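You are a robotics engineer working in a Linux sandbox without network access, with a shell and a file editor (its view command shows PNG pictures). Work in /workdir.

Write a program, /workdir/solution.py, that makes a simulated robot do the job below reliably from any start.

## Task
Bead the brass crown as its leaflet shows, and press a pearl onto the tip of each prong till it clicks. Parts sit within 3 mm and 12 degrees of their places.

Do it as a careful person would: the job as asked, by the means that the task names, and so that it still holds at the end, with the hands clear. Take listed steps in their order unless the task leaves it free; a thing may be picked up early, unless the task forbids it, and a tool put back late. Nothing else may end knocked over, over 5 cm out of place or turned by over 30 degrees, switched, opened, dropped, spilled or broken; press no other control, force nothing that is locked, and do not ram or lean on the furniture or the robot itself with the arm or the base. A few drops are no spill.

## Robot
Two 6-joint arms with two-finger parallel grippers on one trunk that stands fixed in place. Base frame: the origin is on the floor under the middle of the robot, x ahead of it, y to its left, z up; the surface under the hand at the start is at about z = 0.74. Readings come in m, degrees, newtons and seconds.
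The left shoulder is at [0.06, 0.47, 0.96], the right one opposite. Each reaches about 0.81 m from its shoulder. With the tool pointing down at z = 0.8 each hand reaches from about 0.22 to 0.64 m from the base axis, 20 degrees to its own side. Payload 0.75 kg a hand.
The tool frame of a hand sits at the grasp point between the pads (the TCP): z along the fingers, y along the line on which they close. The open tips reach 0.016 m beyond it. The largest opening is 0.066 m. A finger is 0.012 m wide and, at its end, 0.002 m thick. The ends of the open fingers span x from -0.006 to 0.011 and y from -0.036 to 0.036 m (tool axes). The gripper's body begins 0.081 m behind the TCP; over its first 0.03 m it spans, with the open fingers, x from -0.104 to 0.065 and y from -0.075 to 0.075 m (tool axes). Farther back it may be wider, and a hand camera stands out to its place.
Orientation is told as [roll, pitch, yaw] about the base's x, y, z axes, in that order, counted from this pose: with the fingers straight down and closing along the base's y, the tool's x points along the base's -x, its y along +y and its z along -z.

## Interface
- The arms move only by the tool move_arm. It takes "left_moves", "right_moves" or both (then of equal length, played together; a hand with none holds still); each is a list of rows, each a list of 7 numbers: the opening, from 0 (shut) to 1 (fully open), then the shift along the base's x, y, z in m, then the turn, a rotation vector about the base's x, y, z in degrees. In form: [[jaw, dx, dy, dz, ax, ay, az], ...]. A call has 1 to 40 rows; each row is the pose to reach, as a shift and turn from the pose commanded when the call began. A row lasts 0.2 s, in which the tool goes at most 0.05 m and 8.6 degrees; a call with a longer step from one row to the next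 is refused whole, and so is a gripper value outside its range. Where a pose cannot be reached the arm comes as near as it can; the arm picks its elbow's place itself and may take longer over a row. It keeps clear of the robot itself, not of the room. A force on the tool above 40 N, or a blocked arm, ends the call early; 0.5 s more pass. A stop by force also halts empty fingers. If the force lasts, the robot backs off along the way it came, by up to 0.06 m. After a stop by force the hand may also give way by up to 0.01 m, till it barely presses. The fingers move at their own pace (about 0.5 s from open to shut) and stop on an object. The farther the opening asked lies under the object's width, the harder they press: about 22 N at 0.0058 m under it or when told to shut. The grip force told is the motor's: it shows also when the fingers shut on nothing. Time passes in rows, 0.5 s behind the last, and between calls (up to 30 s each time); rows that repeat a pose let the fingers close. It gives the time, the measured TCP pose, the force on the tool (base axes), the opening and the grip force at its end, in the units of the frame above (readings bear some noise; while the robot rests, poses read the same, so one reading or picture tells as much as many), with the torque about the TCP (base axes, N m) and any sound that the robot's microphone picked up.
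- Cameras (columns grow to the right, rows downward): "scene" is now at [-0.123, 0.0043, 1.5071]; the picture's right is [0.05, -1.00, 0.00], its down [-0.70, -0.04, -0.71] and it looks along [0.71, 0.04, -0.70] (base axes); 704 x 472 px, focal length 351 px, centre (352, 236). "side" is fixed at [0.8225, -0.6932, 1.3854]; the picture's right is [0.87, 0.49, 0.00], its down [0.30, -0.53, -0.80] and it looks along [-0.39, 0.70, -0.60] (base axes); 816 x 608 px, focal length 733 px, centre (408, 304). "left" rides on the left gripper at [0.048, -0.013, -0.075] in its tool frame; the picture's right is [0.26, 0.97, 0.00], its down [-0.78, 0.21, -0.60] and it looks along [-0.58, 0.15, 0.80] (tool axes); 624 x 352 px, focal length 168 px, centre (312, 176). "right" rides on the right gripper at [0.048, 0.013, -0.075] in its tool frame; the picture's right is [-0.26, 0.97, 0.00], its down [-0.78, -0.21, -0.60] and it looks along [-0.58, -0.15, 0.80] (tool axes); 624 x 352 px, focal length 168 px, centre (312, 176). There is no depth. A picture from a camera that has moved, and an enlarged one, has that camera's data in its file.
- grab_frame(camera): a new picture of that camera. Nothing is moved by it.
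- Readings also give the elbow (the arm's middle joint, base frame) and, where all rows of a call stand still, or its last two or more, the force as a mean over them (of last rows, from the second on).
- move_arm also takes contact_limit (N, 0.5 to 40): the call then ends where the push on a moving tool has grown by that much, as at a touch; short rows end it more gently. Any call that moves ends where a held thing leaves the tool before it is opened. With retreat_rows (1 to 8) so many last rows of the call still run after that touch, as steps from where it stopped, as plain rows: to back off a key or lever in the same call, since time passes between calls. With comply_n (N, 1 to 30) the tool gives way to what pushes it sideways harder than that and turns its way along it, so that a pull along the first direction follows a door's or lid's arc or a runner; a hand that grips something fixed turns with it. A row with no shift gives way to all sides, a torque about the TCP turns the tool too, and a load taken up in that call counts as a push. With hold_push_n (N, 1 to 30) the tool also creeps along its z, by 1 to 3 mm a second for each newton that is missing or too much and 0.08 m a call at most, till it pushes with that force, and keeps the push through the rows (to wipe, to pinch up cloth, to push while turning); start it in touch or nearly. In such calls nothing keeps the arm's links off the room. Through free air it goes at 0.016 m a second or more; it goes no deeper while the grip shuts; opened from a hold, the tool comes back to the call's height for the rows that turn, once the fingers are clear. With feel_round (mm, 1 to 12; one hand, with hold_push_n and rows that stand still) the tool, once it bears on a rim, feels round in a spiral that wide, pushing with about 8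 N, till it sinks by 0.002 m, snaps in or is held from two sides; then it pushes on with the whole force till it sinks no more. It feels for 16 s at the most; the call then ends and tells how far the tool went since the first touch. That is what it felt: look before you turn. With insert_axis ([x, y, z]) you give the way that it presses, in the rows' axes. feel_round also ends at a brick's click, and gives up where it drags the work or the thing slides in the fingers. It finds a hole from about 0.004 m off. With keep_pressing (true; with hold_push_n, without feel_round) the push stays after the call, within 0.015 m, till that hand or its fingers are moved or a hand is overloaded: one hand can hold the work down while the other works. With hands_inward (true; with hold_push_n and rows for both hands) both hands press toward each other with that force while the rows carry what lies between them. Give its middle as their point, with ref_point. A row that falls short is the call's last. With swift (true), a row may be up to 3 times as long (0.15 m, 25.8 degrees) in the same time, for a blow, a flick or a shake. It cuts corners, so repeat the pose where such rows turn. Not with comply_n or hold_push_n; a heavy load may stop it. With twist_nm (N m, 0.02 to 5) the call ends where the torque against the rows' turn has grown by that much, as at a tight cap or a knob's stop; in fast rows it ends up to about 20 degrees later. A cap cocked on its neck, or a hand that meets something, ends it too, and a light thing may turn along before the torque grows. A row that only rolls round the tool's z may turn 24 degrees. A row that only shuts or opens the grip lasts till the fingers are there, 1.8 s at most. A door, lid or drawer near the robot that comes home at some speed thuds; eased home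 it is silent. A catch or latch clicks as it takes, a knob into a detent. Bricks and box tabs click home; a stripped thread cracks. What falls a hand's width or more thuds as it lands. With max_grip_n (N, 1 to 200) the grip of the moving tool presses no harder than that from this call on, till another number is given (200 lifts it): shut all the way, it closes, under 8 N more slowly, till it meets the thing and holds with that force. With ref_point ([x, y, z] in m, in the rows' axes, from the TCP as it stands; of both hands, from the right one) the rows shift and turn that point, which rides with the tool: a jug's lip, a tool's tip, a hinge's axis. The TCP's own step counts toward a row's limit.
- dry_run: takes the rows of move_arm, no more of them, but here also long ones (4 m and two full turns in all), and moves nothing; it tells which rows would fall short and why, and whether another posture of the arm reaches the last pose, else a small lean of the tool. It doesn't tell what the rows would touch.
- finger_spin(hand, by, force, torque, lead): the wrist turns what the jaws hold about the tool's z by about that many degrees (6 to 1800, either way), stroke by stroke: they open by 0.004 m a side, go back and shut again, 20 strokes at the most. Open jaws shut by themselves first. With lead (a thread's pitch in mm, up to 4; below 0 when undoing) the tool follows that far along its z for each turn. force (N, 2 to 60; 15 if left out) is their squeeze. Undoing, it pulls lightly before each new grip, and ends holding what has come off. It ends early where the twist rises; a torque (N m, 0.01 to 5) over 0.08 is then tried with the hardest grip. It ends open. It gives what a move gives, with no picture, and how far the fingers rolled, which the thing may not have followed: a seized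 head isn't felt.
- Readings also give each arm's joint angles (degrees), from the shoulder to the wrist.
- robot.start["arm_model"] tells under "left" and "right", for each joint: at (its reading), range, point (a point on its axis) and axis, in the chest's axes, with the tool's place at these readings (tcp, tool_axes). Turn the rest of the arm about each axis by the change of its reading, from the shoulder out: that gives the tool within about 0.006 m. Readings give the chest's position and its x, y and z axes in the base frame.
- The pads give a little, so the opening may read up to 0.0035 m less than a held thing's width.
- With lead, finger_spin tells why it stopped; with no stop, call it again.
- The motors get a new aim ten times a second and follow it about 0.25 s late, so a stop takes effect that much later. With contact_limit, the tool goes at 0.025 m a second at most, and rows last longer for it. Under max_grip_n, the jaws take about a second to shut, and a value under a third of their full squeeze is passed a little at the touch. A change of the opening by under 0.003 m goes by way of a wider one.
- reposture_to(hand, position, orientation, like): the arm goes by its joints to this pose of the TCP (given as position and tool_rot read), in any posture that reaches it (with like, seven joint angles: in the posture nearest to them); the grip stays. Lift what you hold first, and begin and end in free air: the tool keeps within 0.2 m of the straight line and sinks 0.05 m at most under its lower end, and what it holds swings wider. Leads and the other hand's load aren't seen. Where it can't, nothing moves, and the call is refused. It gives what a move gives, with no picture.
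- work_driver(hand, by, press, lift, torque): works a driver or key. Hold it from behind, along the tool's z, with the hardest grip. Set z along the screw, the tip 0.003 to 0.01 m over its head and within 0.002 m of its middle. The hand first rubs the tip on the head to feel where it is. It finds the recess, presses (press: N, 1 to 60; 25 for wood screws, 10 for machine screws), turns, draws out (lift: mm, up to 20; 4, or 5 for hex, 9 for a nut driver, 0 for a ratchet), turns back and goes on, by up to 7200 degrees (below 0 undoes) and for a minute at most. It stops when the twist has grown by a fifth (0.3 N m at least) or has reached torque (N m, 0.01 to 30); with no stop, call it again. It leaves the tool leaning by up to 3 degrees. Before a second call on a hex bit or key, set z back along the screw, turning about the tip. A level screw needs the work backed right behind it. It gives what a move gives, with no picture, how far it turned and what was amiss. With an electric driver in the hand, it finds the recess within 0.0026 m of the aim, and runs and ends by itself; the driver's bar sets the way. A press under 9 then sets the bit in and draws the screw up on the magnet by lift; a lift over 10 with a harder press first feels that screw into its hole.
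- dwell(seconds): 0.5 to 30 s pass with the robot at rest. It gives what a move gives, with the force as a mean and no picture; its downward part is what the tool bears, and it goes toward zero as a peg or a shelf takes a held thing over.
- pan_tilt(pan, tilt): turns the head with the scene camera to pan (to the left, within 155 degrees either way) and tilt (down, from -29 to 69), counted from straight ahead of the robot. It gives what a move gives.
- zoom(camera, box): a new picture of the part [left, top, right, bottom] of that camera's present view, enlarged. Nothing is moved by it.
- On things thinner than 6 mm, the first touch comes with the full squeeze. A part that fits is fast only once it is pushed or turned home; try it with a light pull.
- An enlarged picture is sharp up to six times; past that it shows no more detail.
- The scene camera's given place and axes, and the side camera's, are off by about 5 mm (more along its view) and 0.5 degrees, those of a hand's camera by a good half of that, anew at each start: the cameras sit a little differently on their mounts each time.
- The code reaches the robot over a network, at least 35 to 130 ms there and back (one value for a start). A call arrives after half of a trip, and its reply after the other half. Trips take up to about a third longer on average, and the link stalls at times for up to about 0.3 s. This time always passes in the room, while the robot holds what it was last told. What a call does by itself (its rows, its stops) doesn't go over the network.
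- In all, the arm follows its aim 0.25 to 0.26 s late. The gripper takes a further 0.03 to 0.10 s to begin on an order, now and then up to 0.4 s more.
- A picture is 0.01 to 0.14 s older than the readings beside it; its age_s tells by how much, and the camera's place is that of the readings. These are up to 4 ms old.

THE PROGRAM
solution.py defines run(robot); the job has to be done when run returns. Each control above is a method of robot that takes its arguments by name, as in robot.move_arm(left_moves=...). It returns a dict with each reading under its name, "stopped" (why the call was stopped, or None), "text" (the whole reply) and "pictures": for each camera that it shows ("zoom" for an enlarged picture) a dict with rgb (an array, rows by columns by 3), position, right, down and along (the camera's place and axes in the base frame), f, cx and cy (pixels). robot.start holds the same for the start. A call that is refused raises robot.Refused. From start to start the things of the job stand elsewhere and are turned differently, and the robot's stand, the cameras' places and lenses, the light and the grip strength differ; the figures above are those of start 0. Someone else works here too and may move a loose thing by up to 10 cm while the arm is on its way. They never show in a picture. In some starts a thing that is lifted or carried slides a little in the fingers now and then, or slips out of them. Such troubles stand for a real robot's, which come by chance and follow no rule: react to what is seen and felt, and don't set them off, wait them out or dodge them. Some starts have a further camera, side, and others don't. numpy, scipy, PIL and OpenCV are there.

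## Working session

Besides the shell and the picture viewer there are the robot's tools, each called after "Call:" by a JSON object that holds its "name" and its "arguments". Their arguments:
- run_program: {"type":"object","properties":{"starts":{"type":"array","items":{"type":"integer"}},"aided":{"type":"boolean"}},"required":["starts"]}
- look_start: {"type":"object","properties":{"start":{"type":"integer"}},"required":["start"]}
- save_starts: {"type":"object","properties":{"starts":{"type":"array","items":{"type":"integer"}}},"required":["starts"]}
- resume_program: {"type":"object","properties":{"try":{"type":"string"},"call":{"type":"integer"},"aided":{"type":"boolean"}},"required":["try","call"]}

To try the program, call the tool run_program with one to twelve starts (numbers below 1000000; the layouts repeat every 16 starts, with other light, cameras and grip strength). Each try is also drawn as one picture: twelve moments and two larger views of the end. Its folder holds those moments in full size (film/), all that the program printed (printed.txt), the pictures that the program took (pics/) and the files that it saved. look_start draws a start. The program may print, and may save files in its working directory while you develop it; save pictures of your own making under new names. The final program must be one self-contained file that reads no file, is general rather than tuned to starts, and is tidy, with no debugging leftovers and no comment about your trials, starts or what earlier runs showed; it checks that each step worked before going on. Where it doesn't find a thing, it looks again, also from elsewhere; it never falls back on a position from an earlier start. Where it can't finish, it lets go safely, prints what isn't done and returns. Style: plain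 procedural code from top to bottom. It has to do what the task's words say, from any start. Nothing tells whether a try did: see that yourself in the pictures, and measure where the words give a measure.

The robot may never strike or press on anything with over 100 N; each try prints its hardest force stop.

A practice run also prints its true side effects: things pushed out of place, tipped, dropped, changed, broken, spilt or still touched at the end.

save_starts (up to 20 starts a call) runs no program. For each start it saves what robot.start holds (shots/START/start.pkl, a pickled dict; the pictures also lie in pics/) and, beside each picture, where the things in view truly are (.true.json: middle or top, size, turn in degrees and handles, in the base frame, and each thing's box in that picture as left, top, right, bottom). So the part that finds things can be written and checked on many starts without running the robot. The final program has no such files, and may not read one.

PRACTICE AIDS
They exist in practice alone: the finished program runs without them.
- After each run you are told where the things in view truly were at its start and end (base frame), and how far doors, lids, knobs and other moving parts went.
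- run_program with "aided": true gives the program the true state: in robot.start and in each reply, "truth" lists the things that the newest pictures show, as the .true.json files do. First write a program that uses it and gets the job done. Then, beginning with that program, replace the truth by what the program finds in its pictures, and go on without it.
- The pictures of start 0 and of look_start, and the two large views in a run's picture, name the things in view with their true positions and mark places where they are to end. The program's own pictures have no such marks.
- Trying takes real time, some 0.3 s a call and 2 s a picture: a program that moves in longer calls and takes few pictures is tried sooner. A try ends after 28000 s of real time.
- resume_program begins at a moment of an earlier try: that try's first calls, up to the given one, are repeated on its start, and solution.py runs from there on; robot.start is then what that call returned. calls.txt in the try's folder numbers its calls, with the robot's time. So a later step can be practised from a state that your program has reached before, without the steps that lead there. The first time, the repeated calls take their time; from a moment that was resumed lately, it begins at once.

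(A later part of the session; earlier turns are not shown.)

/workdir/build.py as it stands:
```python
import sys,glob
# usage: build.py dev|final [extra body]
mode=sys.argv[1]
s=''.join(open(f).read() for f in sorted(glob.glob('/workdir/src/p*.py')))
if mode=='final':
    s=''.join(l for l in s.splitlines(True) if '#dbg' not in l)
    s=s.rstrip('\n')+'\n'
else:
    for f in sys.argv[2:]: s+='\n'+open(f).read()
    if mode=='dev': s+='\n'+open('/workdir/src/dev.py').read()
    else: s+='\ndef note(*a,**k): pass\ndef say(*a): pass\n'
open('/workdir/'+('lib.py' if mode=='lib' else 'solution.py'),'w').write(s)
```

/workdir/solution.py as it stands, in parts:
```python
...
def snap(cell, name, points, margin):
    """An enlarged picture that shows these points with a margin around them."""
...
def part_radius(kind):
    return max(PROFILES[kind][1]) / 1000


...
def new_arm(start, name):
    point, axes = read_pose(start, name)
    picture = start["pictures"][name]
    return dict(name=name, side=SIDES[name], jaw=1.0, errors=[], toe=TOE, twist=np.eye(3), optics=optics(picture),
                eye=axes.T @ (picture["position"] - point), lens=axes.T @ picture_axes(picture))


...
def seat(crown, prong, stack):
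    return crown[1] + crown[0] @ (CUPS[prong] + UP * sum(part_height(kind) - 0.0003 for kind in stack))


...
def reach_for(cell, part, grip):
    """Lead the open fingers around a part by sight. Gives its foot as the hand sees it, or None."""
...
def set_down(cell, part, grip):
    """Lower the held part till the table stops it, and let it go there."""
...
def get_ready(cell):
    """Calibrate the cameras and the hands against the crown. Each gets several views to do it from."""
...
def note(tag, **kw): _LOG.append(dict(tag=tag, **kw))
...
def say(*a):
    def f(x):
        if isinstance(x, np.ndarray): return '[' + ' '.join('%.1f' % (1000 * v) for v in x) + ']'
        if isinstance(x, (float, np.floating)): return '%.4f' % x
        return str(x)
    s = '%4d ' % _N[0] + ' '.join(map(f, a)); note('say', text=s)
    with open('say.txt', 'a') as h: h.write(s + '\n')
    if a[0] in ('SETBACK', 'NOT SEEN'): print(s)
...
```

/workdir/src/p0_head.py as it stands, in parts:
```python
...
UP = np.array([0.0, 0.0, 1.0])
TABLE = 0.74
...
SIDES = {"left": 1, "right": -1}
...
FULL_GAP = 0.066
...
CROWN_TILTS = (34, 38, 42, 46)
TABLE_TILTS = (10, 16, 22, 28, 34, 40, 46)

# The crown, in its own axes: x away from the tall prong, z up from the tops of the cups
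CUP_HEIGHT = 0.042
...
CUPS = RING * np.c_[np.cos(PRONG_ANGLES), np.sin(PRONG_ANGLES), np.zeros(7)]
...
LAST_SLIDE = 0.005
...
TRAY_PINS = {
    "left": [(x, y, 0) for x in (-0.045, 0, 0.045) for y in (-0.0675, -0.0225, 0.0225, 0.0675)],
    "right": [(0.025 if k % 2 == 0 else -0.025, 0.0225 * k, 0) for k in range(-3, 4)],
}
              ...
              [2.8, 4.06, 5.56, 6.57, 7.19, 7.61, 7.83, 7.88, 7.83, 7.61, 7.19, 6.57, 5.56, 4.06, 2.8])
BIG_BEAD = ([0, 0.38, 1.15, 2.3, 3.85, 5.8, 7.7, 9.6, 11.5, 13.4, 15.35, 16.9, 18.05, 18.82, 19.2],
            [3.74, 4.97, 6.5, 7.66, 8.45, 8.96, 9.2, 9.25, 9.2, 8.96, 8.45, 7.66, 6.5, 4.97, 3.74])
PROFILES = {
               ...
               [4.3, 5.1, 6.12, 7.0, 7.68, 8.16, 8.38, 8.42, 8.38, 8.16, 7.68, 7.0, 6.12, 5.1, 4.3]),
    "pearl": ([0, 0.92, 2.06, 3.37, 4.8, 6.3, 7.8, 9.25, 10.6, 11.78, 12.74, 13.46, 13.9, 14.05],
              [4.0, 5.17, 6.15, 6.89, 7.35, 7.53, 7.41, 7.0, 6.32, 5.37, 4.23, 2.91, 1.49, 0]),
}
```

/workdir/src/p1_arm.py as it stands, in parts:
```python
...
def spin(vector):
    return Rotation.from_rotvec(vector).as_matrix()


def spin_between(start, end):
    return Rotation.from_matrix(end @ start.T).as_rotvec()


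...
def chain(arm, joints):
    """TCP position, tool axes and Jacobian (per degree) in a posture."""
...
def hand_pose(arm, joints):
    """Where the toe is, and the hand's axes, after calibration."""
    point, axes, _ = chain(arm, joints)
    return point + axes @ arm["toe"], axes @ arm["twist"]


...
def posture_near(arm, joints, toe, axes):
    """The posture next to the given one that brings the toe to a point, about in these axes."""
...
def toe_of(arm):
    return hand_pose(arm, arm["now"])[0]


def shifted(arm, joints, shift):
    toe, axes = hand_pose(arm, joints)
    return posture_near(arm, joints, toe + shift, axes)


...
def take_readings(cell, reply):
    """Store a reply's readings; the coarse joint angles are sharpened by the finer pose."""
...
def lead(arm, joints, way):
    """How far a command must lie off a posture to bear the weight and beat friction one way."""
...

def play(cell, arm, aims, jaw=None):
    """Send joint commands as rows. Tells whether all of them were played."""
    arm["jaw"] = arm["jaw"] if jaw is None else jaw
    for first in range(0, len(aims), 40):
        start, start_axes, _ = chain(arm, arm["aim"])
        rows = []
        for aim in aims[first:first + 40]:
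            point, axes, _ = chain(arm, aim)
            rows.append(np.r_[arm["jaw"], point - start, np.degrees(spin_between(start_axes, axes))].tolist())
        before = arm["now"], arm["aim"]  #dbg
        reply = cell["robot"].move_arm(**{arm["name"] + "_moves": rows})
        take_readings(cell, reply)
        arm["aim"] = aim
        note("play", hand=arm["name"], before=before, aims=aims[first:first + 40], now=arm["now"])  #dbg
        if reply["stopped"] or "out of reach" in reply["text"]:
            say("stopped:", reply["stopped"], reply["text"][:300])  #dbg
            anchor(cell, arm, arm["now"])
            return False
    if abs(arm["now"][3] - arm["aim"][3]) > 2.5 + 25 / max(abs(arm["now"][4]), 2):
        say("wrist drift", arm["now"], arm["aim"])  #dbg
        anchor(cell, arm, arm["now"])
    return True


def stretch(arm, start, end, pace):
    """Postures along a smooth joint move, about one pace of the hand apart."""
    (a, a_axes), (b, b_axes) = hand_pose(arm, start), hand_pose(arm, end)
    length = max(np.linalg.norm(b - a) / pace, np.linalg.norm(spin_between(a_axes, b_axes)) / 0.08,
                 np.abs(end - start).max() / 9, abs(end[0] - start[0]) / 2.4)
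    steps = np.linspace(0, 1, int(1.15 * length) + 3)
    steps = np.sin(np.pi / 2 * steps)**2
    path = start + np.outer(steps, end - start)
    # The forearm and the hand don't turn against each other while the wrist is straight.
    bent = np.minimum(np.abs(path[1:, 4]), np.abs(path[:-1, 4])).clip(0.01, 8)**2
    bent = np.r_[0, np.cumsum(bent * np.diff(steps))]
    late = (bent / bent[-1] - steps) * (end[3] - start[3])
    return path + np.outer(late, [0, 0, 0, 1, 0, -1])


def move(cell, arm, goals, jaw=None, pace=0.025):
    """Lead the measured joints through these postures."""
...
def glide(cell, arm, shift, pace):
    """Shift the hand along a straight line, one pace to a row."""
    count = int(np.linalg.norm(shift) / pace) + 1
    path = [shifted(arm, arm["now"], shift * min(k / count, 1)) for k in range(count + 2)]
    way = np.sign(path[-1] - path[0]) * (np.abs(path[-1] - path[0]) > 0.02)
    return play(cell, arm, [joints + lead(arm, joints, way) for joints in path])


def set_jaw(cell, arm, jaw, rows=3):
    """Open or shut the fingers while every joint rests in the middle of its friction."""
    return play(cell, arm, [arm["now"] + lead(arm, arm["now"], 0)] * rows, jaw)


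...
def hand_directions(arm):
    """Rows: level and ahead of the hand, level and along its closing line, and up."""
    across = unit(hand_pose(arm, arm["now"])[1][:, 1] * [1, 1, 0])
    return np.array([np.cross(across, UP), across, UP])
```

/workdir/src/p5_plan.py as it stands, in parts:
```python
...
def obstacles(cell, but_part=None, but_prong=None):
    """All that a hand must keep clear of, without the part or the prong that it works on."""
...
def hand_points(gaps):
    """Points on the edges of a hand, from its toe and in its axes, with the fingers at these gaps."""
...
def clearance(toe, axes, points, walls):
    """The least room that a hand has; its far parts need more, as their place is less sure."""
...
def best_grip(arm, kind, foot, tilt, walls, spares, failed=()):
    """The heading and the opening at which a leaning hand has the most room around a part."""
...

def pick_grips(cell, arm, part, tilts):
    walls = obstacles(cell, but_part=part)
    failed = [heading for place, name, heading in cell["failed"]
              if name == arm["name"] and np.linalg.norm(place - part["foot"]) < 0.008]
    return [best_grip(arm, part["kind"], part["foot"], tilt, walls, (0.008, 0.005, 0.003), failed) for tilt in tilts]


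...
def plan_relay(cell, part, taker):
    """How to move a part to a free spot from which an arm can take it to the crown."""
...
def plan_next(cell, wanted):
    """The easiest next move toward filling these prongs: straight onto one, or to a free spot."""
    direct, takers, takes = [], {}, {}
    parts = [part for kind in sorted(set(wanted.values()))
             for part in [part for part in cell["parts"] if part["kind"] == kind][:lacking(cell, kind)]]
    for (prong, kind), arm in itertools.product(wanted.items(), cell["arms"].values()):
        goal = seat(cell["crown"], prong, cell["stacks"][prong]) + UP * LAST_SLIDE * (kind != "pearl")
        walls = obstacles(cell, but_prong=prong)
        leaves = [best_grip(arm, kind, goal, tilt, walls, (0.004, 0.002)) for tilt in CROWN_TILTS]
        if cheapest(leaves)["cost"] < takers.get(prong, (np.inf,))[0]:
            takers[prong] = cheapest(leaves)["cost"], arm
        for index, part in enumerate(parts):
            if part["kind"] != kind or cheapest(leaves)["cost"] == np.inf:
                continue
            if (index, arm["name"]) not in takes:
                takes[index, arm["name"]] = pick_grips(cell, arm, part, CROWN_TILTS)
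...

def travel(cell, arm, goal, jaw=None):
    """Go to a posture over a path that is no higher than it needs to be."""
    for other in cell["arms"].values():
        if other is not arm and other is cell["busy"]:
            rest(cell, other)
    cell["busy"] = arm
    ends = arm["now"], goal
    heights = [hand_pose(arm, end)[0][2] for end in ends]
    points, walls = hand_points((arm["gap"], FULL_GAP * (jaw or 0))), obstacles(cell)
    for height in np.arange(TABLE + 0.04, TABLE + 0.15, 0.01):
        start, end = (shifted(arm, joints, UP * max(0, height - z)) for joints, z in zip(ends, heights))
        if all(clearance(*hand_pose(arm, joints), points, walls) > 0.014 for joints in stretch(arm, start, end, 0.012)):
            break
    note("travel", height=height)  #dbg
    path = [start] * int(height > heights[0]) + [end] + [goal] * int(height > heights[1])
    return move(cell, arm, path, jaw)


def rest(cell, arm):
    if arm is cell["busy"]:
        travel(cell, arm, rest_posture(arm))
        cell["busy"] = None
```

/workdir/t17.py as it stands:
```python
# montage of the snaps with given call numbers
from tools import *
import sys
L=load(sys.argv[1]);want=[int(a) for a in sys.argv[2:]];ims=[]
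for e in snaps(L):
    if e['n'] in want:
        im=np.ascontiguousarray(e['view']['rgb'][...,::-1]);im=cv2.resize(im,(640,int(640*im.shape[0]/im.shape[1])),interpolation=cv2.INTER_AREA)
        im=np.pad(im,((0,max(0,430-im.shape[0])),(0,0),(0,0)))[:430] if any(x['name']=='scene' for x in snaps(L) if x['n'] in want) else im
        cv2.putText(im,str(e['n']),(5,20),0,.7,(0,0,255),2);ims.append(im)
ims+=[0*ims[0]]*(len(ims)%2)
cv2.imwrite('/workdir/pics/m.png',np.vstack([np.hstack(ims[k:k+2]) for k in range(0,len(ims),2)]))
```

```bash
cd /workdir; cp -r src src_v1; python3 - <<'E'
import re
def sub(f,a,b):
    s=open(f).read(); assert s.count(a)==1,(f,a,s.count(a)); open(f,'w').write(s.replace(a,b))
# profiles
sub('src/p0_head.py','''BIG_BEAD = ([0, 0.38, 1.15, 2.3, 3.85, 5.8, 7.7, 9.6, 11.5, 13.4, 15.35, 16.9, 18.05, 18.82, 19.2],
            [3.74, 4.97, 6.5, 7.66, 8.45, 8.96, 9.2, 9.25, 9.2, 8.96, 8.45, 7.66, 6.5, 4.97, 3.74])''',
'''BIG_BEAD = ([0, 0.39, 1.17, 2.33, 3.9, 5.88, 7.8, 9.73, 11.66, 13.58, 15.56, 17.13, 18.29, 19.07, 19.46],
            [3.79, 5.04, 6.59, 7.77, 8.57, 9.09, 9.33, 9.38, 9.33, 9.09, 8.57, 7.77, 6.59, 5.04, 3.79])''')
sub('src/p0_head.py','''([0, 0.92, 2.06, 3.37, 4.8, 6.3, 7.8, 9.25, 10.6, 11.78, 12.74, 13.46, 13.9, 14.05],
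              [4.0, 5.17, 6.15, 6.89, 7.35, 7.53, 7.41, 7.0, 6.32, 5.37, 4.23, 2.91, 1.49, 0])''',
'''([0, 0.92, 2.05, 3.35, 4.78, 6.27, 7.76, 9.2, 10.55, 11.72, 12.68, 13.39, 13.83, 13.98],
              [3.98, 5.14, 6.12, 6.86, 7.31, 7.49, 7.37, 6.96, 6.29, 5.34, 4.21, 2.9, 1.48, 0])''')
sub('src/p0_head.py','TABLE_TILTS = (10, 16, 22, 28, 34, 40, 46)\n','TABLE_TILTS = (10, 16, 22, 28, 34, 40, 46)\nPRYING_TILT = 16\n')
# play
sub('src/p1_arm.py','''    arm["jaw"] = arm["jaw"] if jaw is None else jaw
    for first in range(0, len(aims), 40):''','''    arm["jaw"] = arm["jaw"] if jaw is None else jaw
    aims = [aim for a, b in zip([arm["aim"]] + aims, aims)
            for aim in np.linspace(a, b, int(rows_between(arm, a, b, 0.04, 0.12)) + 2)[1:]]
    for first in range(0, len(aims), 40):''')
sub('src/p1_arm.py','''def play(cell, arm, aims, jaw=None):''','''def rows_between(arm, start, end, pace, turning):
    """How many rows lie between two postures, at so many metres and radians to a row."""
    (a, a_axes, _), (b, b_axes, _) = chain(arm, start), chain(arm, end)
    return max(np.linalg.norm(b - a) / pace, np.linalg.norm(spin_between(a_axes, b_axes)) / turning)


def play(cell, arm, aims, jaw=None):''')
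sub('src/p1_arm.py','''    (a, a_axes), (b, b_axes) = hand_pose(arm, start), hand_pose(arm, end)
    length = max(np.linalg.norm(b - a) / pace, np.linalg.norm(spin_between(a_axes, b_axes)) / 0.08,
                 np.abs(end - start).max() / 9, abs(end[0] - start[0]) / 2.4)
''','''    length = max(rows_between(arm, start, end, pace, 0.08), np.abs(end - start).max() / 9, abs(end[0] - start[0]) / 2.4)
''')
# planner
sub('src/p5_plan.py','''def pick_grips(cell, arm, part, tilts):
    walls = obstacles(cell, but_part=part)
''','''def pin_under(cell, part):
    """From a part's foot to a tray's pin that it stands on, or None."""
    offsets = [middle + axes @ pin - part["foot"] for name, (axes, middle) in cell["trays"].items() for pin in TRAY_PINS[name]]
    return next((offset for offset in offsets if np.linalg.norm(offset[:2]) < part_radius(part["kind"]) - 0.001), None)


def pick_grips(cell, arm, part, tilts):
    """A part's best grip at each tilt. One that stands on a pin takes a steep hand, which can pry."""
    walls, free = obstacles(cell, but_part=part), pin_under(cell, part) is None
''')
sub('src/p5_plan.py','''    return [best_grip(arm, part["kind"], part["foot"], tilt, walls, (0.008, 0.005, 0.003), failed) for tilt in tilts]''',
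'''    return [best_grip(arm, part["kind"], part["foot"], tilt, walls, (0.008, 0.005, 0.003), failed)
            if free or tilt <= PRYING_TILT else dict(cost=np.inf) for tilt in tilts]''')
sub('src/p5_plan.py','''        goal = seat(cell["crown"], prong, cell["stacks"][prong]) + UP * LAST_SLIDE * (kind != "pearl")
''','''        if arm["side"] * (prong - 3) > 0:
            continue
        goal = seat(cell["crown"], prong, cell["stacks"][prong]) + UP * LAST_SLIDE * (kind != "pearl")
''')
s=open('src/p5_plan.py').read();a=s.index('def travel(');b=s.index('def rest(')
s=s[:a]+'''def clear_path(cell, arm, goal, jaw):
    """Postures that lead to a goal over a path that is no higher than it needs to be."""
    ends = arm["now"], goal
    heights = [hand_pose(arm, end)[0][2] for end in ends]
    points, walls = hand_points((arm["gap"], FULL_GAP * (jaw or 0))), obstacles(cell)
    for height in np.arange(TABLE + 0.04, TABLE + 0.15, 0.01):
        start, end = (shifted(arm, joints, UP * max(0, height - z)) for joints, z in zip(ends, heights))
        if all(clearance(*hand_pose(arm, joints), points, walls) > 0.014 for joints in stretch(arm, start, end, 0.012)):
            break
    note("travel", height=height)  #dbg
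    return [start] * int(height > heights[0]) + [end] + [goal] * int(height > heights[1])


def travel(cell, arm, goal, jaw=None):
    """Go to a posture with the other arm out of the way. A move that ends early is taken up once more."""
    for other in cell["arms"].values():
        if other is not arm and other is cell["busy"]:
            rest(cell, other)
    cell["busy"] = arm
    return any(move(cell, arm, clear_path(cell, arm, goal, jaw), jaw) for _ in range(2))


'''+s[b:]
open('src/p5_plan.py','w').write(s)
E
cat > expD.py <<'E'

def pry_off(cell, arm, pin):
    ahead, across, _ = hand_directions(arm)
    way = 1 if pin @ across > 0 else -1
    toe, axes = hand_pose(arm, arm["now"])
    pivot = toe - way * across * (arm["gap"] / 2 + 0.0015)
    path = [arm["now"]]
    for angle, height in [(0, -0.003), (0, -0.006)] + [(a, -0.006) for a in range(3, 31, 3)] + [(30, -0.006)] * 2:
        roll = spin(way * np.radians(angle) * ahead)
        path.append(posture_near(arm, path[-1], pivot + height * UP + roll @ (toe - pivot), roll @ axes))
    way_ = np.sign(path[-1] - path[0])
    play(cell, arm, [q + lead(arm, q, way_) for q in path[1:]])
    say("rolled", np.degrees(spin_between(axes, hand_pose(arm, arm["now"])[1])) / 1000, toe_of(arm) - toe, "gap", arm["gap"], cell["reply"][arm["name"] + "_force"])
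    look(cell, arm)
    glide(cell, arm, 0.012 * UP, 0.003)
    say("up", toe_of(arm) - toe)
    move(cell, arm, [posture_near(arm, arm["now"], toe + 0.018 * UP, axes)], pace=0.005)
    say("level", toe_of(arm) - toe, "gap", arm["gap"])


def look(cell, arm):
    snap(cell, arm["name"], toe_of(arm), 0.09)
    snap(cell, "scene", cell["trays"]["left"][1], 0.13)


def run(robot):
    cell = dict(robot=robot, arms={name: new_arm(robot.start, name) for name in SIDES},
                stacks=[[] for _ in CUPS], busy=None, heard="", failed=[])
    take_readings(cell, robot.start)
    get_ready(cell)
    part = next(p for p in cell["parts"] if p["kind"] in ("red", "green", "blue") and pin_under(cell, p) is not None)
    pin = pin_under(cell, part)
    plan = plan_relay(cell, part, cell["arms"]["left"])
    grip = plan["take"]; arm = grip["arm"]
    say("pin", pin, part["kind"], part["foot"], grip["tilt"], grip["heading"])
    foot = reach_for(cell, part, grip)
    z = toe_of(arm)[2]
    glide(cell, arm, -0.005 * UP, 0.002)
    say("touch", toe_of(arm)[2] - z)
    set_jaw(cell, arm, 0, rows=4)
    say("gap", arm["gap"])
    look(cell, arm)
    z = toe_of(arm)[2]
    glide(cell, arm, 0.012 * UP, 0.003)
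    say("lift", toe_of(arm)[2] - z)
    look(cell, arm)
    glide(cell, arm, -UP * (toe_of(arm)[2] - z + 0.002), 0.002)
    say("down", toe_of(arm)[2] - z)
    pry_off(cell, arm, pin)
    look(cell, arm)
    z = toe_of(arm)[2]
    glide(cell, arm, 0.012 * UP, 0.003)
    say("lift", toe_of(arm)[2] - z)
    look(cell, arm)
    if toe_of(arm)[2] - z > 0.008:
        cell["parts"] = [p for p in cell["parts"] if p is not part]
        set_down(cell, part, plan["leave"])
        look(cell, arm)
E
python3 build.py dev expD.py; python3 -c "import ast;ast.parse(open('/workdir/solution.py').read())"
```

```text
(no output)
```

Call:
{"name": "run_program", "arguments": {"starts": [0,5,10,15], "aided": true}}

```text
start 0: the program ran to its end; ended at 72 s after 44 calls; force stops 0; side effects: none; picture: runs/015_start0/film.png
truly, at the start (base frame, m): blue crown bead middle [0.414, 0.231, 0.747], turned -51.0 degrees; green crown bead middle [0.465, 0.237, 0.747], turned 153.0 degrees; red crown bead middle [0.388, 0.153, 0.749], turned 123.0 degrees; green crown bead middle [0.602, 0.353, 0.747], turned 108.0 degrees; red crown bead middle [0.435, -0.115, 0.749], turned -16.0 degrees; yellow crown bead middle [0.458, 0.307, 0.745], turned -120.0 degrees; red crown bead middle [0.579, 0.165, 0.756], turned 46.0 degrees; green crown bead middle [0.661, 0.337, 0.747], turned 171.0 degrees; blue crown bead middle [0.457, 0.076, 0.747], turned 129.0 degrees; pearl middle [0.61, -0.303, 0.753], turned -147.0 degrees; pearl middle [0.528, -0.3, 0.753], turned 169.0 degrees; pearl middle [0.426, -0.294, 0.747], turned 79.0 degrees; pearl middle [0.654, -0.236, 0.753], turned -150.0 degrees; pearl middle [0.438, -0.249, 0.747], turned -5.0 degrees; pearl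 middle [0.427, -0.159, 0.747], turned 171.0 degrees; pearl middle [0.416, -0.381, 0.747], turned 136.0 degrees
truly, at the end (base frame, m): blue crown bead middle [0.414, 0.231, 0.747], turned -51.0 degrees; green crown bead middle [0.45, 0.234, 0.747], turned 147.0 degrees; red crown bead middle [0.388, 0.153, 0.749], turned 123.0 degrees; green crown bead middle [0.602, 0.353, 0.747], turned 108.0 degrees; red crown bead middle [0.435, -0.115, 0.749], turned -16.0 degrees; yellow crown bead middle [0.458, 0.307, 0.745], turned -120.0 degrees; red crown bead middle [0.563, 0.178, 0.756], turned 70.0 degrees; green crown bead middle [0.661, 0.337, 0.747], turned 171.0 degrees; blue crown bead middle [0.457, 0.076, 0.747], turned 129.0 degrees; pearl middle [0.61, -0.303, 0.753], turned -147.0 degrees; pearl middle [0.528, -0.3, 0.753], turned 169.0 degrees; pearl middle [0.426, -0.294, 0.747], turned 79.0 degrees; pearl middle [0.654, -0.236, 0.753], turned -150.0 degrees; pearl middle [0.438, -0.249, 0.747], turned -5.0 degrees; pearl middle [0.427, -0.159, 0.747], turned 171.0 degrees; pearl middle [0.416, -0.381, 0.747], turned 136.0 degrees
wall 204 cpu 17

start 5: the program ran to its end; ended at 75 s after 41 calls; force stops 0; side effects: crown red is still touched; picture: runs/015_start5/film.png
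truly, at the start (base frame, m): blue crown bead middle [0.432, 0.099, 0.747], turned 105.0 degrees; green crown bead middle [0.449, -0.008, 0.747], turned 128.0 degrees; red crown bead middle [0.339, 0.136, 0.749], turned -117.0 degrees; green crown bead middle [0.547, 0.389, 0.747], turned 155.0 degrees; red crown bead middle [0.526, 0.256, 0.756], turned 54.0 degrees; yellow crown bead middle [0.446, -0.067, 0.745], turned -53.0 degrees; red crown bead middle [0.599, 0.338, 0.749], turned 74.0 degrees; green crown bead middle [0.439, 0.146, 0.747], turned -96.0 degrees; blue crown bead middle [0.477, 0.357, 0.747], turned -35.0 degrees; pearl middle [0.451, -0.427, 0.747], turned -97.0 degrees; pearl middle [0.525, -0.439, 0.747], turned 62.0 degrees; pearl middle [0.565, -0.431, 0.747], turned 44.0 degrees; pearl middle [0.408, -0.133, 0.747], turned 129.0 degrees; pearl middle [0.349, -0.256, 0.747], turned 147.0 degrees; pearl middle [0.44, -0.186, 0.747], turned -72.0 degrees; pearl middle [0.659, -0.171, 0.747], turned -122.0 degrees
truly, at the end (base frame, m): blue crown bead middle [0.432, 0.099, 0.747], turned 105.0 degrees; green crown bead middle [0.449, -0.008, 0.747], turned 128.0 degrees; red crown bead middle [0.339, 0.136, 0.749], turned -117.0 degrees; green crown bead middle [0.547, 0.389, 0.747], turned 155.0 degrees; red crown bead middle [0.524, 0.259, 0.772], turned 50.0 degrees; yellow crown bead middle [0.446, -0.067, 0.745], turned -53.0 degrees; red crown bead middle [0.599, 0.338, 0.749], turned 74.0 degrees; green crown bead middle [0.439, 0.146, 0.747], turned -96.0 degrees; blue crown bead middle [0.477, 0.357, 0.747], turned -35.0 degrees; pearl middle [0.451, -0.427, 0.747], turned -97.0 degrees; pearl middle [0.525, -0.439, 0.747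], turned 62.0 degrees; pearl middle [0.565, -0.431, 0.747], turned 44.0 degrees; pearl middle [0.408, -0.133, 0.747], turned 129.0 degrees; pearl middle [0.349, -0.256, 0.747], turned 147.0 degrees; pearl middle [0.44, -0.186, 0.747], turned -72.0 degrees; pearl middle [0.659, -0.171, 0.747], turned -122.0 degrees
wall 200 cpu 19

start 10: the program ran to its end; ended at 74 s after 45 calls; force stops 0; side effects: crown red is still touched; picture: runs/015_start10/film.png
truly, at the start (base frame, m): blue crown bead middle [0.701, 0.291, 0.747], turned 83.0 degrees; green crown bead middle [0.53, 0.299, 0.753], turned 48.0 degrees; red crown bead middle [0.415, 0.012, 0.749], turned -14.0 degrees; green crown bead middle [0.43, 0.387, 0.747], turned 77.0 degrees; red crown bead middle [0.619, 0.272, 0.756], turned -94.0 degrees; yellow crown bead middle [0.568, 0.446, 0.745], turned 104.0 degrees; red crown bead middle [0.635, 0.449, 0.749], turned -78.0 degrees; green crown bead middle [0.41, 0.051, 0.747], turned 117.0 degrees; blue crown bead middle [0.433, 0.263, 0.747], turned -119.0 degrees; pearl middle [0.572, -0.076, 0.747], turned -66.0 degrees; pearl middle [0.352, -0.129, 0.747], turned 24.0 degrees; pearl middle [0.503, -0.376, 0.747], turned -73.0 degrees; pearl middle [0.583, -0.346, 0.747], turned -137.0 degrees; pearl middle [0.614, -0.211, 0.753], turned -114.0 degrees; pearl middle [0.452, -0.285, 0.747], turned -67.0 degrees; pearl middle [0.525, -0.259, 0.753], turned 11.0 degrees
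truly, at the end (base frame, m): blue crown bead middle [0.701, 0.291, 0.747], turned 83.0 degrees; green crown bead middle [0.543, 0.328, 0.757], turned 33.0 degrees; red crown bead middle [0.415, 0.012, 0.749], turned -14.0 degrees; green crown bead middle [0.43, 0.387, 0.747], turned 77.0 degrees; red crown bead middle [0.616, 0.274, 0.769], turned -105.0 degrees; yellow crown bead middle [0.568, 0.446, 0.745], turned 104.0 degrees; red crown bead middle [0.635, 0.449, 0.749], turned -78.0 degrees; green crown bead middle [0.41, 0.051, 0.747], turned 117.0 degrees; blue crown bead middle [0.433, 0.263, 0.747], turned -119.0 degrees; pearl middle [0.572, -0.076, 0.747], turned -66.0 degrees; pearl middle [0.352, -0.129, 0.747], turned 24.0 degrees; pearl middle [0.503, -0.376, 0.747], turned -73.0 degrees; pearl middle [0.583, -0.346, 0.747], turned -137.0 degrees; pearl middle [0.614, -0.211, 0.753], turned -114.0 degrees; pearl middle [0.452, -0.285, 0.747], turned -67.0 degrees; pearl middle [0.525, -0.259, 0.753], turned 11.0 degrees
wall 213 cpu 19

start 15: the program ran to its end; ended at 98 s after 55 calls; force stops 0; side effects: none; picture: runs/015_start15/film.png
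truly, at the start (base frame, m): blue crown bead middle [0.627, 0.201, 0.753], turned 136.0 degrees; green crown bead middle [0.634, 0.332, 0.753], turned -152.0 degrees; red crown bead middle [0.392, 0.193, 0.749], turned -83.0 degrees; green crown bead middle [0.645, 0.249, 0.753], turned -6.0 degrees; red crown bead middle [0.446, 0.353, 0.749], turned 90.0 degrees; yellow crown bead middle [0.432, 0.189, 0.745], turned -155.0 degrees; red crown bead middle [0.436, 0.252, 0.749], turned 82.0 degrees; green crown bead middle [0.65, 0.378, 0.747], turned -120.0 degrees; blue crown bead middle [0.474, 0.424, 0.747], turned -93.0 degrees; pearl middle [0.462, -0.068, 0.747], turned 49.0 degrees; pearl middle [0.532, -0.074, 0.747], turned 58.0 degrees; pearl middle [0.39, -0.134, 0.747], turned 98.0 degrees; pearl middle [0.508, -0.191, 0.753], turned -21.0 degrees; pearl middle [0.57, -0.114, 0.753], turned 165.0 degrees; pearl middle [0.4, -0.283, 0.747], turned -171.0 degrees; pearl middle [0.461, -0.339, 0.747], turned -87.0 degrees
truly, at the end (base frame, m): blue crown bead middle [0.628, 0.199, 0.753], turned 136.0 degrees; green crown bead middle [0.382, 0.322, 0.747], turned 174.0 degrees; red crown bead middle [0.392, 0.193, 0.749], turned -83.0 degrees; green crown bead middle [0.646, 0.247, 0.753], turned -6.0 degrees; red crown bead middle [0.446, 0.353, 0.749], turned 90.0 degrees; yellow crown bead middle [0.432, 0.189, 0.745], turned -155.0 degrees; red crown bead middle [0.436, 0.252, 0.749], turned 82.0 degrees; green crown bead middle [0.65, 0.378, 0.747], turned -120.0 degrees; blue crown bead middle [0.474, 0.424, 0.747], turned -93.0 degrees; pearl middle [0.462, -0.068, 0.747], turned 49.0 degrees; pearl middle [0.532, -0.074, 0.747], turned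 58.0 degrees; pearl middle [0.39, -0.134, 0.747], turned 98.0 degrees; pearl middle [0.508, -0.191, 0.753], turned -21.0 degrees; pearl middle [0.57, -0.114, 0.753], turned 165.0 degrees; pearl middle [0.4, -0.283, 0.747], turned -171.0 degrees; pearl middle [0.461, -0.339, 0.747], turned -87.0 degrees
wall 244 cpu 25
```

```bash
cd /workdir; for s in 0 5 10 15; do echo == $s; tail -n +4 runs/015_start$s/say.txt | cut -c1-150; done; python3 t16.py 015_start5 24 45 red | cut -c1-150;  python3 t16.py 015_start10 24 45 red | cut -c1-150
```

```text
== 0
  18 pin [-0.8 -4.1 -6.0] red [577.1 159.1 746.0] 16 -39.0174
  20 see red [3.7 1.5 -34.1]
  22 see red [-0.1 0.4 -21.6]
  24 see red [1.0 0.7 0.3]
  25 before grip [-0.4 0.1 0.2]
  26 touch -0.0003
  27 gap 0.0180
  30 lift 0.0056
  33 down 0.0011
  34 stopped: stopped in row 14 (left hand): the held thing left the tool; the commanded pose is now the measured one time: 62.9
left_position: [0.5872, 0.17, 0.7611]
left_tool_rot: [-31.4, -12.1, -31.1]
left_force: [10.7, -3.9, -0.7]
left_torque: [-0.09, 0.36, -0.2]
left_finger_gap: 0.0
left_grip_force: 16.6
left_joint angles: [19.3, 66.6, 0.0, 42.2, 35.4, 70.5, -27.2]
left_elbow: [0.3411, 0.3708, 1.0229]
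right_po
  35 rolled [-23.1 19.0 -0.1] [1.5 -2.2 2.3] gap 0.0000 [16.8, -5.6, -0.8]
  38 up [-1.1 -0.5 7.9]
  39 level [-1.3 0.4 14.2] gap 0.0000
  42 lift 0.0074
== 5
  18 pin [1.6 4.1 -6.0] red [526.0 267.5 746.0] 16 -23.4849
  20 see red [1.0 -2.5 -26.6]
  22 see red [0.4 -1.0 -0.2]
  23 before grip [0.3 -0.1 -0.2]
  24 touch -0.0019
  25 gap 0.0177
  28 lift 0.0077
  31 down 0.0004
  32 rolled [27.8 -11.9 0.1] [2.7 -1.8 6.1] gap 0.0184 [-10.0, 8.0, 12.5]
  35 up [-0.0 -0.7 11.9]
  36 level [-1.8 0.9 12.7] gap 0.0179
  39 lift 0.0076
== 10
  18 pin [-5.5 -4.9 -6.0] red [621.4 268.4 746.0] 16 4.2433
  20 see red [6.7 2.2 -30.7]
  22 see red [0.3 0.3 -21.8]
  24 see red [1.7 -2.7 1.6]
  27 before grip [-0.6 0.1 0.3]
  28 touch -0.0013
  29 gap 0.0177
  32 lift 0.0053
  35 down -0.0003
  36 rolled [-30.1 -3.3 -1.4] [1.7 -6.6 9.2] gap 0.0189 [8.6, -3.6, -1.0]
  39 up [-1.7 -4.5 14.3]
  40 level [-1.5 1.2 14.1] gap 0.0176
  43 lift 0.0053
== 15
  18 pin [1.6 0.3 -6.0] green [623.6 328.6 746.0] 16 9.9202
  20 see green [7.6 -11.5 -31.7]
  22 see green [0.5 -0.2 -20.9]
  24 see green [-0.1 0.7 -0.3]
  28 before grip [-0.1 0.6 -0.3]
  29 touch -0.0002
  30 gap 0.0152
  33 lift 0.0084
  36 down -0.0002
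  37 rolled [28.8 4.7 0.0] [-2.0 0.0 -3.0] gap 0.0151 [-10.5, 4.8, 2.4]
  40 up [-8.3 1.1 3.3]
  41 level [-2.9 0.3 15.0] gap 0.0151
  44 lift 0.0134
  47 wrist drift [22703.1 19388.9 131424.2 9394.5 14202.9 -9003.8] [23217.2 19802.8 130657.0 4922.9 14128.2 -4274.4]
  49 lowered -0.0072
  50 lowered -0.0035
  51 lowered -0.0002
24 move left t56.1 rows5 p[526.9 258.5 764.3] F[-8.8, 4.9, 12.0] g35.2  
        red [0.339, 0.136, 0.749] tilt 0
        red [0.528, 0.256, 0.756] tilt 2
        red [0.599, 0.338, 0.749] tilt 0
   >> touch -0.0019
25 move left t57.5 rows4 p[527.4 257.7 764.4] F[-2.9, 0.5, 1.9] g17.7  
        red [0.528, 0.255, 0.756] tilt 2
   >> gap 0.0177
26 zoom left t0.0  
27 zoom scene t0.0  
28 move left t60.2 rows7 p[526.7 258.7 772.1] F[13.5, -5.9, -9.4] g17.6  
        red [0.527, 0.256, 0.764] tilt 5
   >> lift 0.0077
29 zoom left t0.0  
30 zoom scene t0.0  
        red [0.527, 0.256, 0.764] tilt 6
31 move left t62.9 rows7 p[527.5 259.4 764.8] F[-7.2, 3.5, 9.8] g17.3  
        red [0.527, 0.257, 0.756] tilt 3
   >> down 0.0004
32 move left t66.5 rows14 p[527.4 251.3 765.4] F[-10.0, 8.0, 12.5] g18.4  
        red [0.531, 0.253, 0.756] tilt 10
   >> rolled [27.8 -11.9 0.1] [2.7 -1.8 6.1] gap 0.0184 [-10.0, 8.0, 12.5]
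33 zoom left t0.0  
34 zoom scene t0.0  
35 move left t69.2 rows7 p[524.9 252.3 771. ] F[11.9, -8.1, -11.2] g18.4  
        red [0.528, 0.255, 0.762] tilt 11
   >> up [-0.0 -0.7 11.9]
36 move left t71.9 rows10 p[525.8 260.1 777.3] F[13.4, -6.5, -7.5] g17.9  
        red [0.525, 0.258, 0.764] tilt 16
   >> level [-1.8 0.9 12.7] gap 0.0179
37 zoom left t0.0  
        red [0.525, 0.259, 0.765] tilt 16
38 zoom scene t0.0  
39 move left t74.6 rows7 p[524.4 260.8 784.9] F[1.2, -1.1, -8.8] g17.9  
        red [0.524, 0.259, 0.772] tilt 16
   >> lift 0.0076
40 zoom left t0.0  
41 zoom scene t0.0  
24 zoom left t0.0  
        red [0.415, 0.012, 0.749] tilt 0
        red [0.619, 0.272, 0.756] tilt 2
        red [0.635, 0.449, 0.749] tilt 0
   locate share 0.40 like 0.93 [0.6262 0.2699 0.7476] [-0.6 -0.5  0.2]
   >> see red [1.7 -2.7 1.6]
25 move left t53.1 rows3 p[618.5 274.9 762.9] F[14.1, -5.0, -6.2] g35.1  
26 move left t54.2 rows3 p[616.9 275.4 762.4] F[6.0, -2.9, -4.6] g35.1  
27 move left t55.5 rows3 p[619.  274.9 763.6] F[13.3, -5.7, -5.0] g35.1  
   >> before grip [-0.6 0.1 0.3]
28 move left t57.1 rows5 p[622.6 273.8 762.3] F[-14.4, 5.8, 6.5] g35.1  
        red [0.618, 0.272, 0.756] tilt 2
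   >> touch -0.0013
29 move left t58.5 rows4 p[622.9 275.  762.3] F[1.7, -0.4, 0.3] g17.7  
        red [0.619, 0.271, 0.756] tilt 2
   >> gap 0.0177
30 zoom left t0.0  
31 zoom scene t0.0  
32 move left t60.8 rows7 p[620.6 275.  767.6] F[12.4, -4.5, -10.2] g17.5  
        red [0.617, 0.271, 0.762] tilt 3
   >> lift 0.0053
33 zoom left t0.0  
        red [0.617, 0.271, 0.762] tilt 4
34 zoom scene t0.0  
35 move left t63.0 rows6 p[621.8 276.6 762.1] F[-11.9, 4.8, 9.1] g17.5  
        red [0.617, 0.272, 0.756] tilt 1
   >> down -0.0003
36 move left t66.6 rows14 p[623.1 276.8 766.3] F[8.6, -3.6, -1.0] g18.9  
        red [0.621, 0.272, 0.756] tilt 7
   >> rolled [-30.1 -3.3 -1.4] [1.7 -6.6 9.2] gap 0.0189 [8.6, -3.6, -1.0]
37 zoom left t0.0  
38 zoom scene t0.0  
        red [0.621, 0.273, 0.756] tilt 7
39 move left t68.9 rows7 p[619.8 278.9 771.5] F[14.9, -2.9, -10.1] g18.6  
        red [0.618, 0.274, 0.761] tilt 10
   >> up [-1.7 -4.5 14.3]
40 move left t71.5 rows10 p[620.5 277.7 776.2] F[-11.1, 5.4, 1.1] g17.6  
        red [0.619, 0.274, 0.763] tilt 2
   >> level [-1.5 1.2 14.1] gap 0.0176
41 zoom left t0.0  
42 zoom scene t0.0  
        red [0.619, 0.274, 0.763] tilt 3
43 move left t73.9 rows7 p[618.5 277.3 781.5] F[6.5, -1.7, -9.9] g17.6  
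        red [0.616, 0.274, 0.769] tilt 10
   >> lift 0.0053
44 zoom left t0.0  
45 zoom scene t0.0  
        red [0.616, 0.274, 0.769] tilt 11
```

```bash
cd /workdir; python3 t17.py 015_start5 26 27 29 30 33 34 40 41; cp pics/m.png pics/m1.png; python3 t17.py 015_start0 28 29 31 32 36 37
```

```text
(no output)
```

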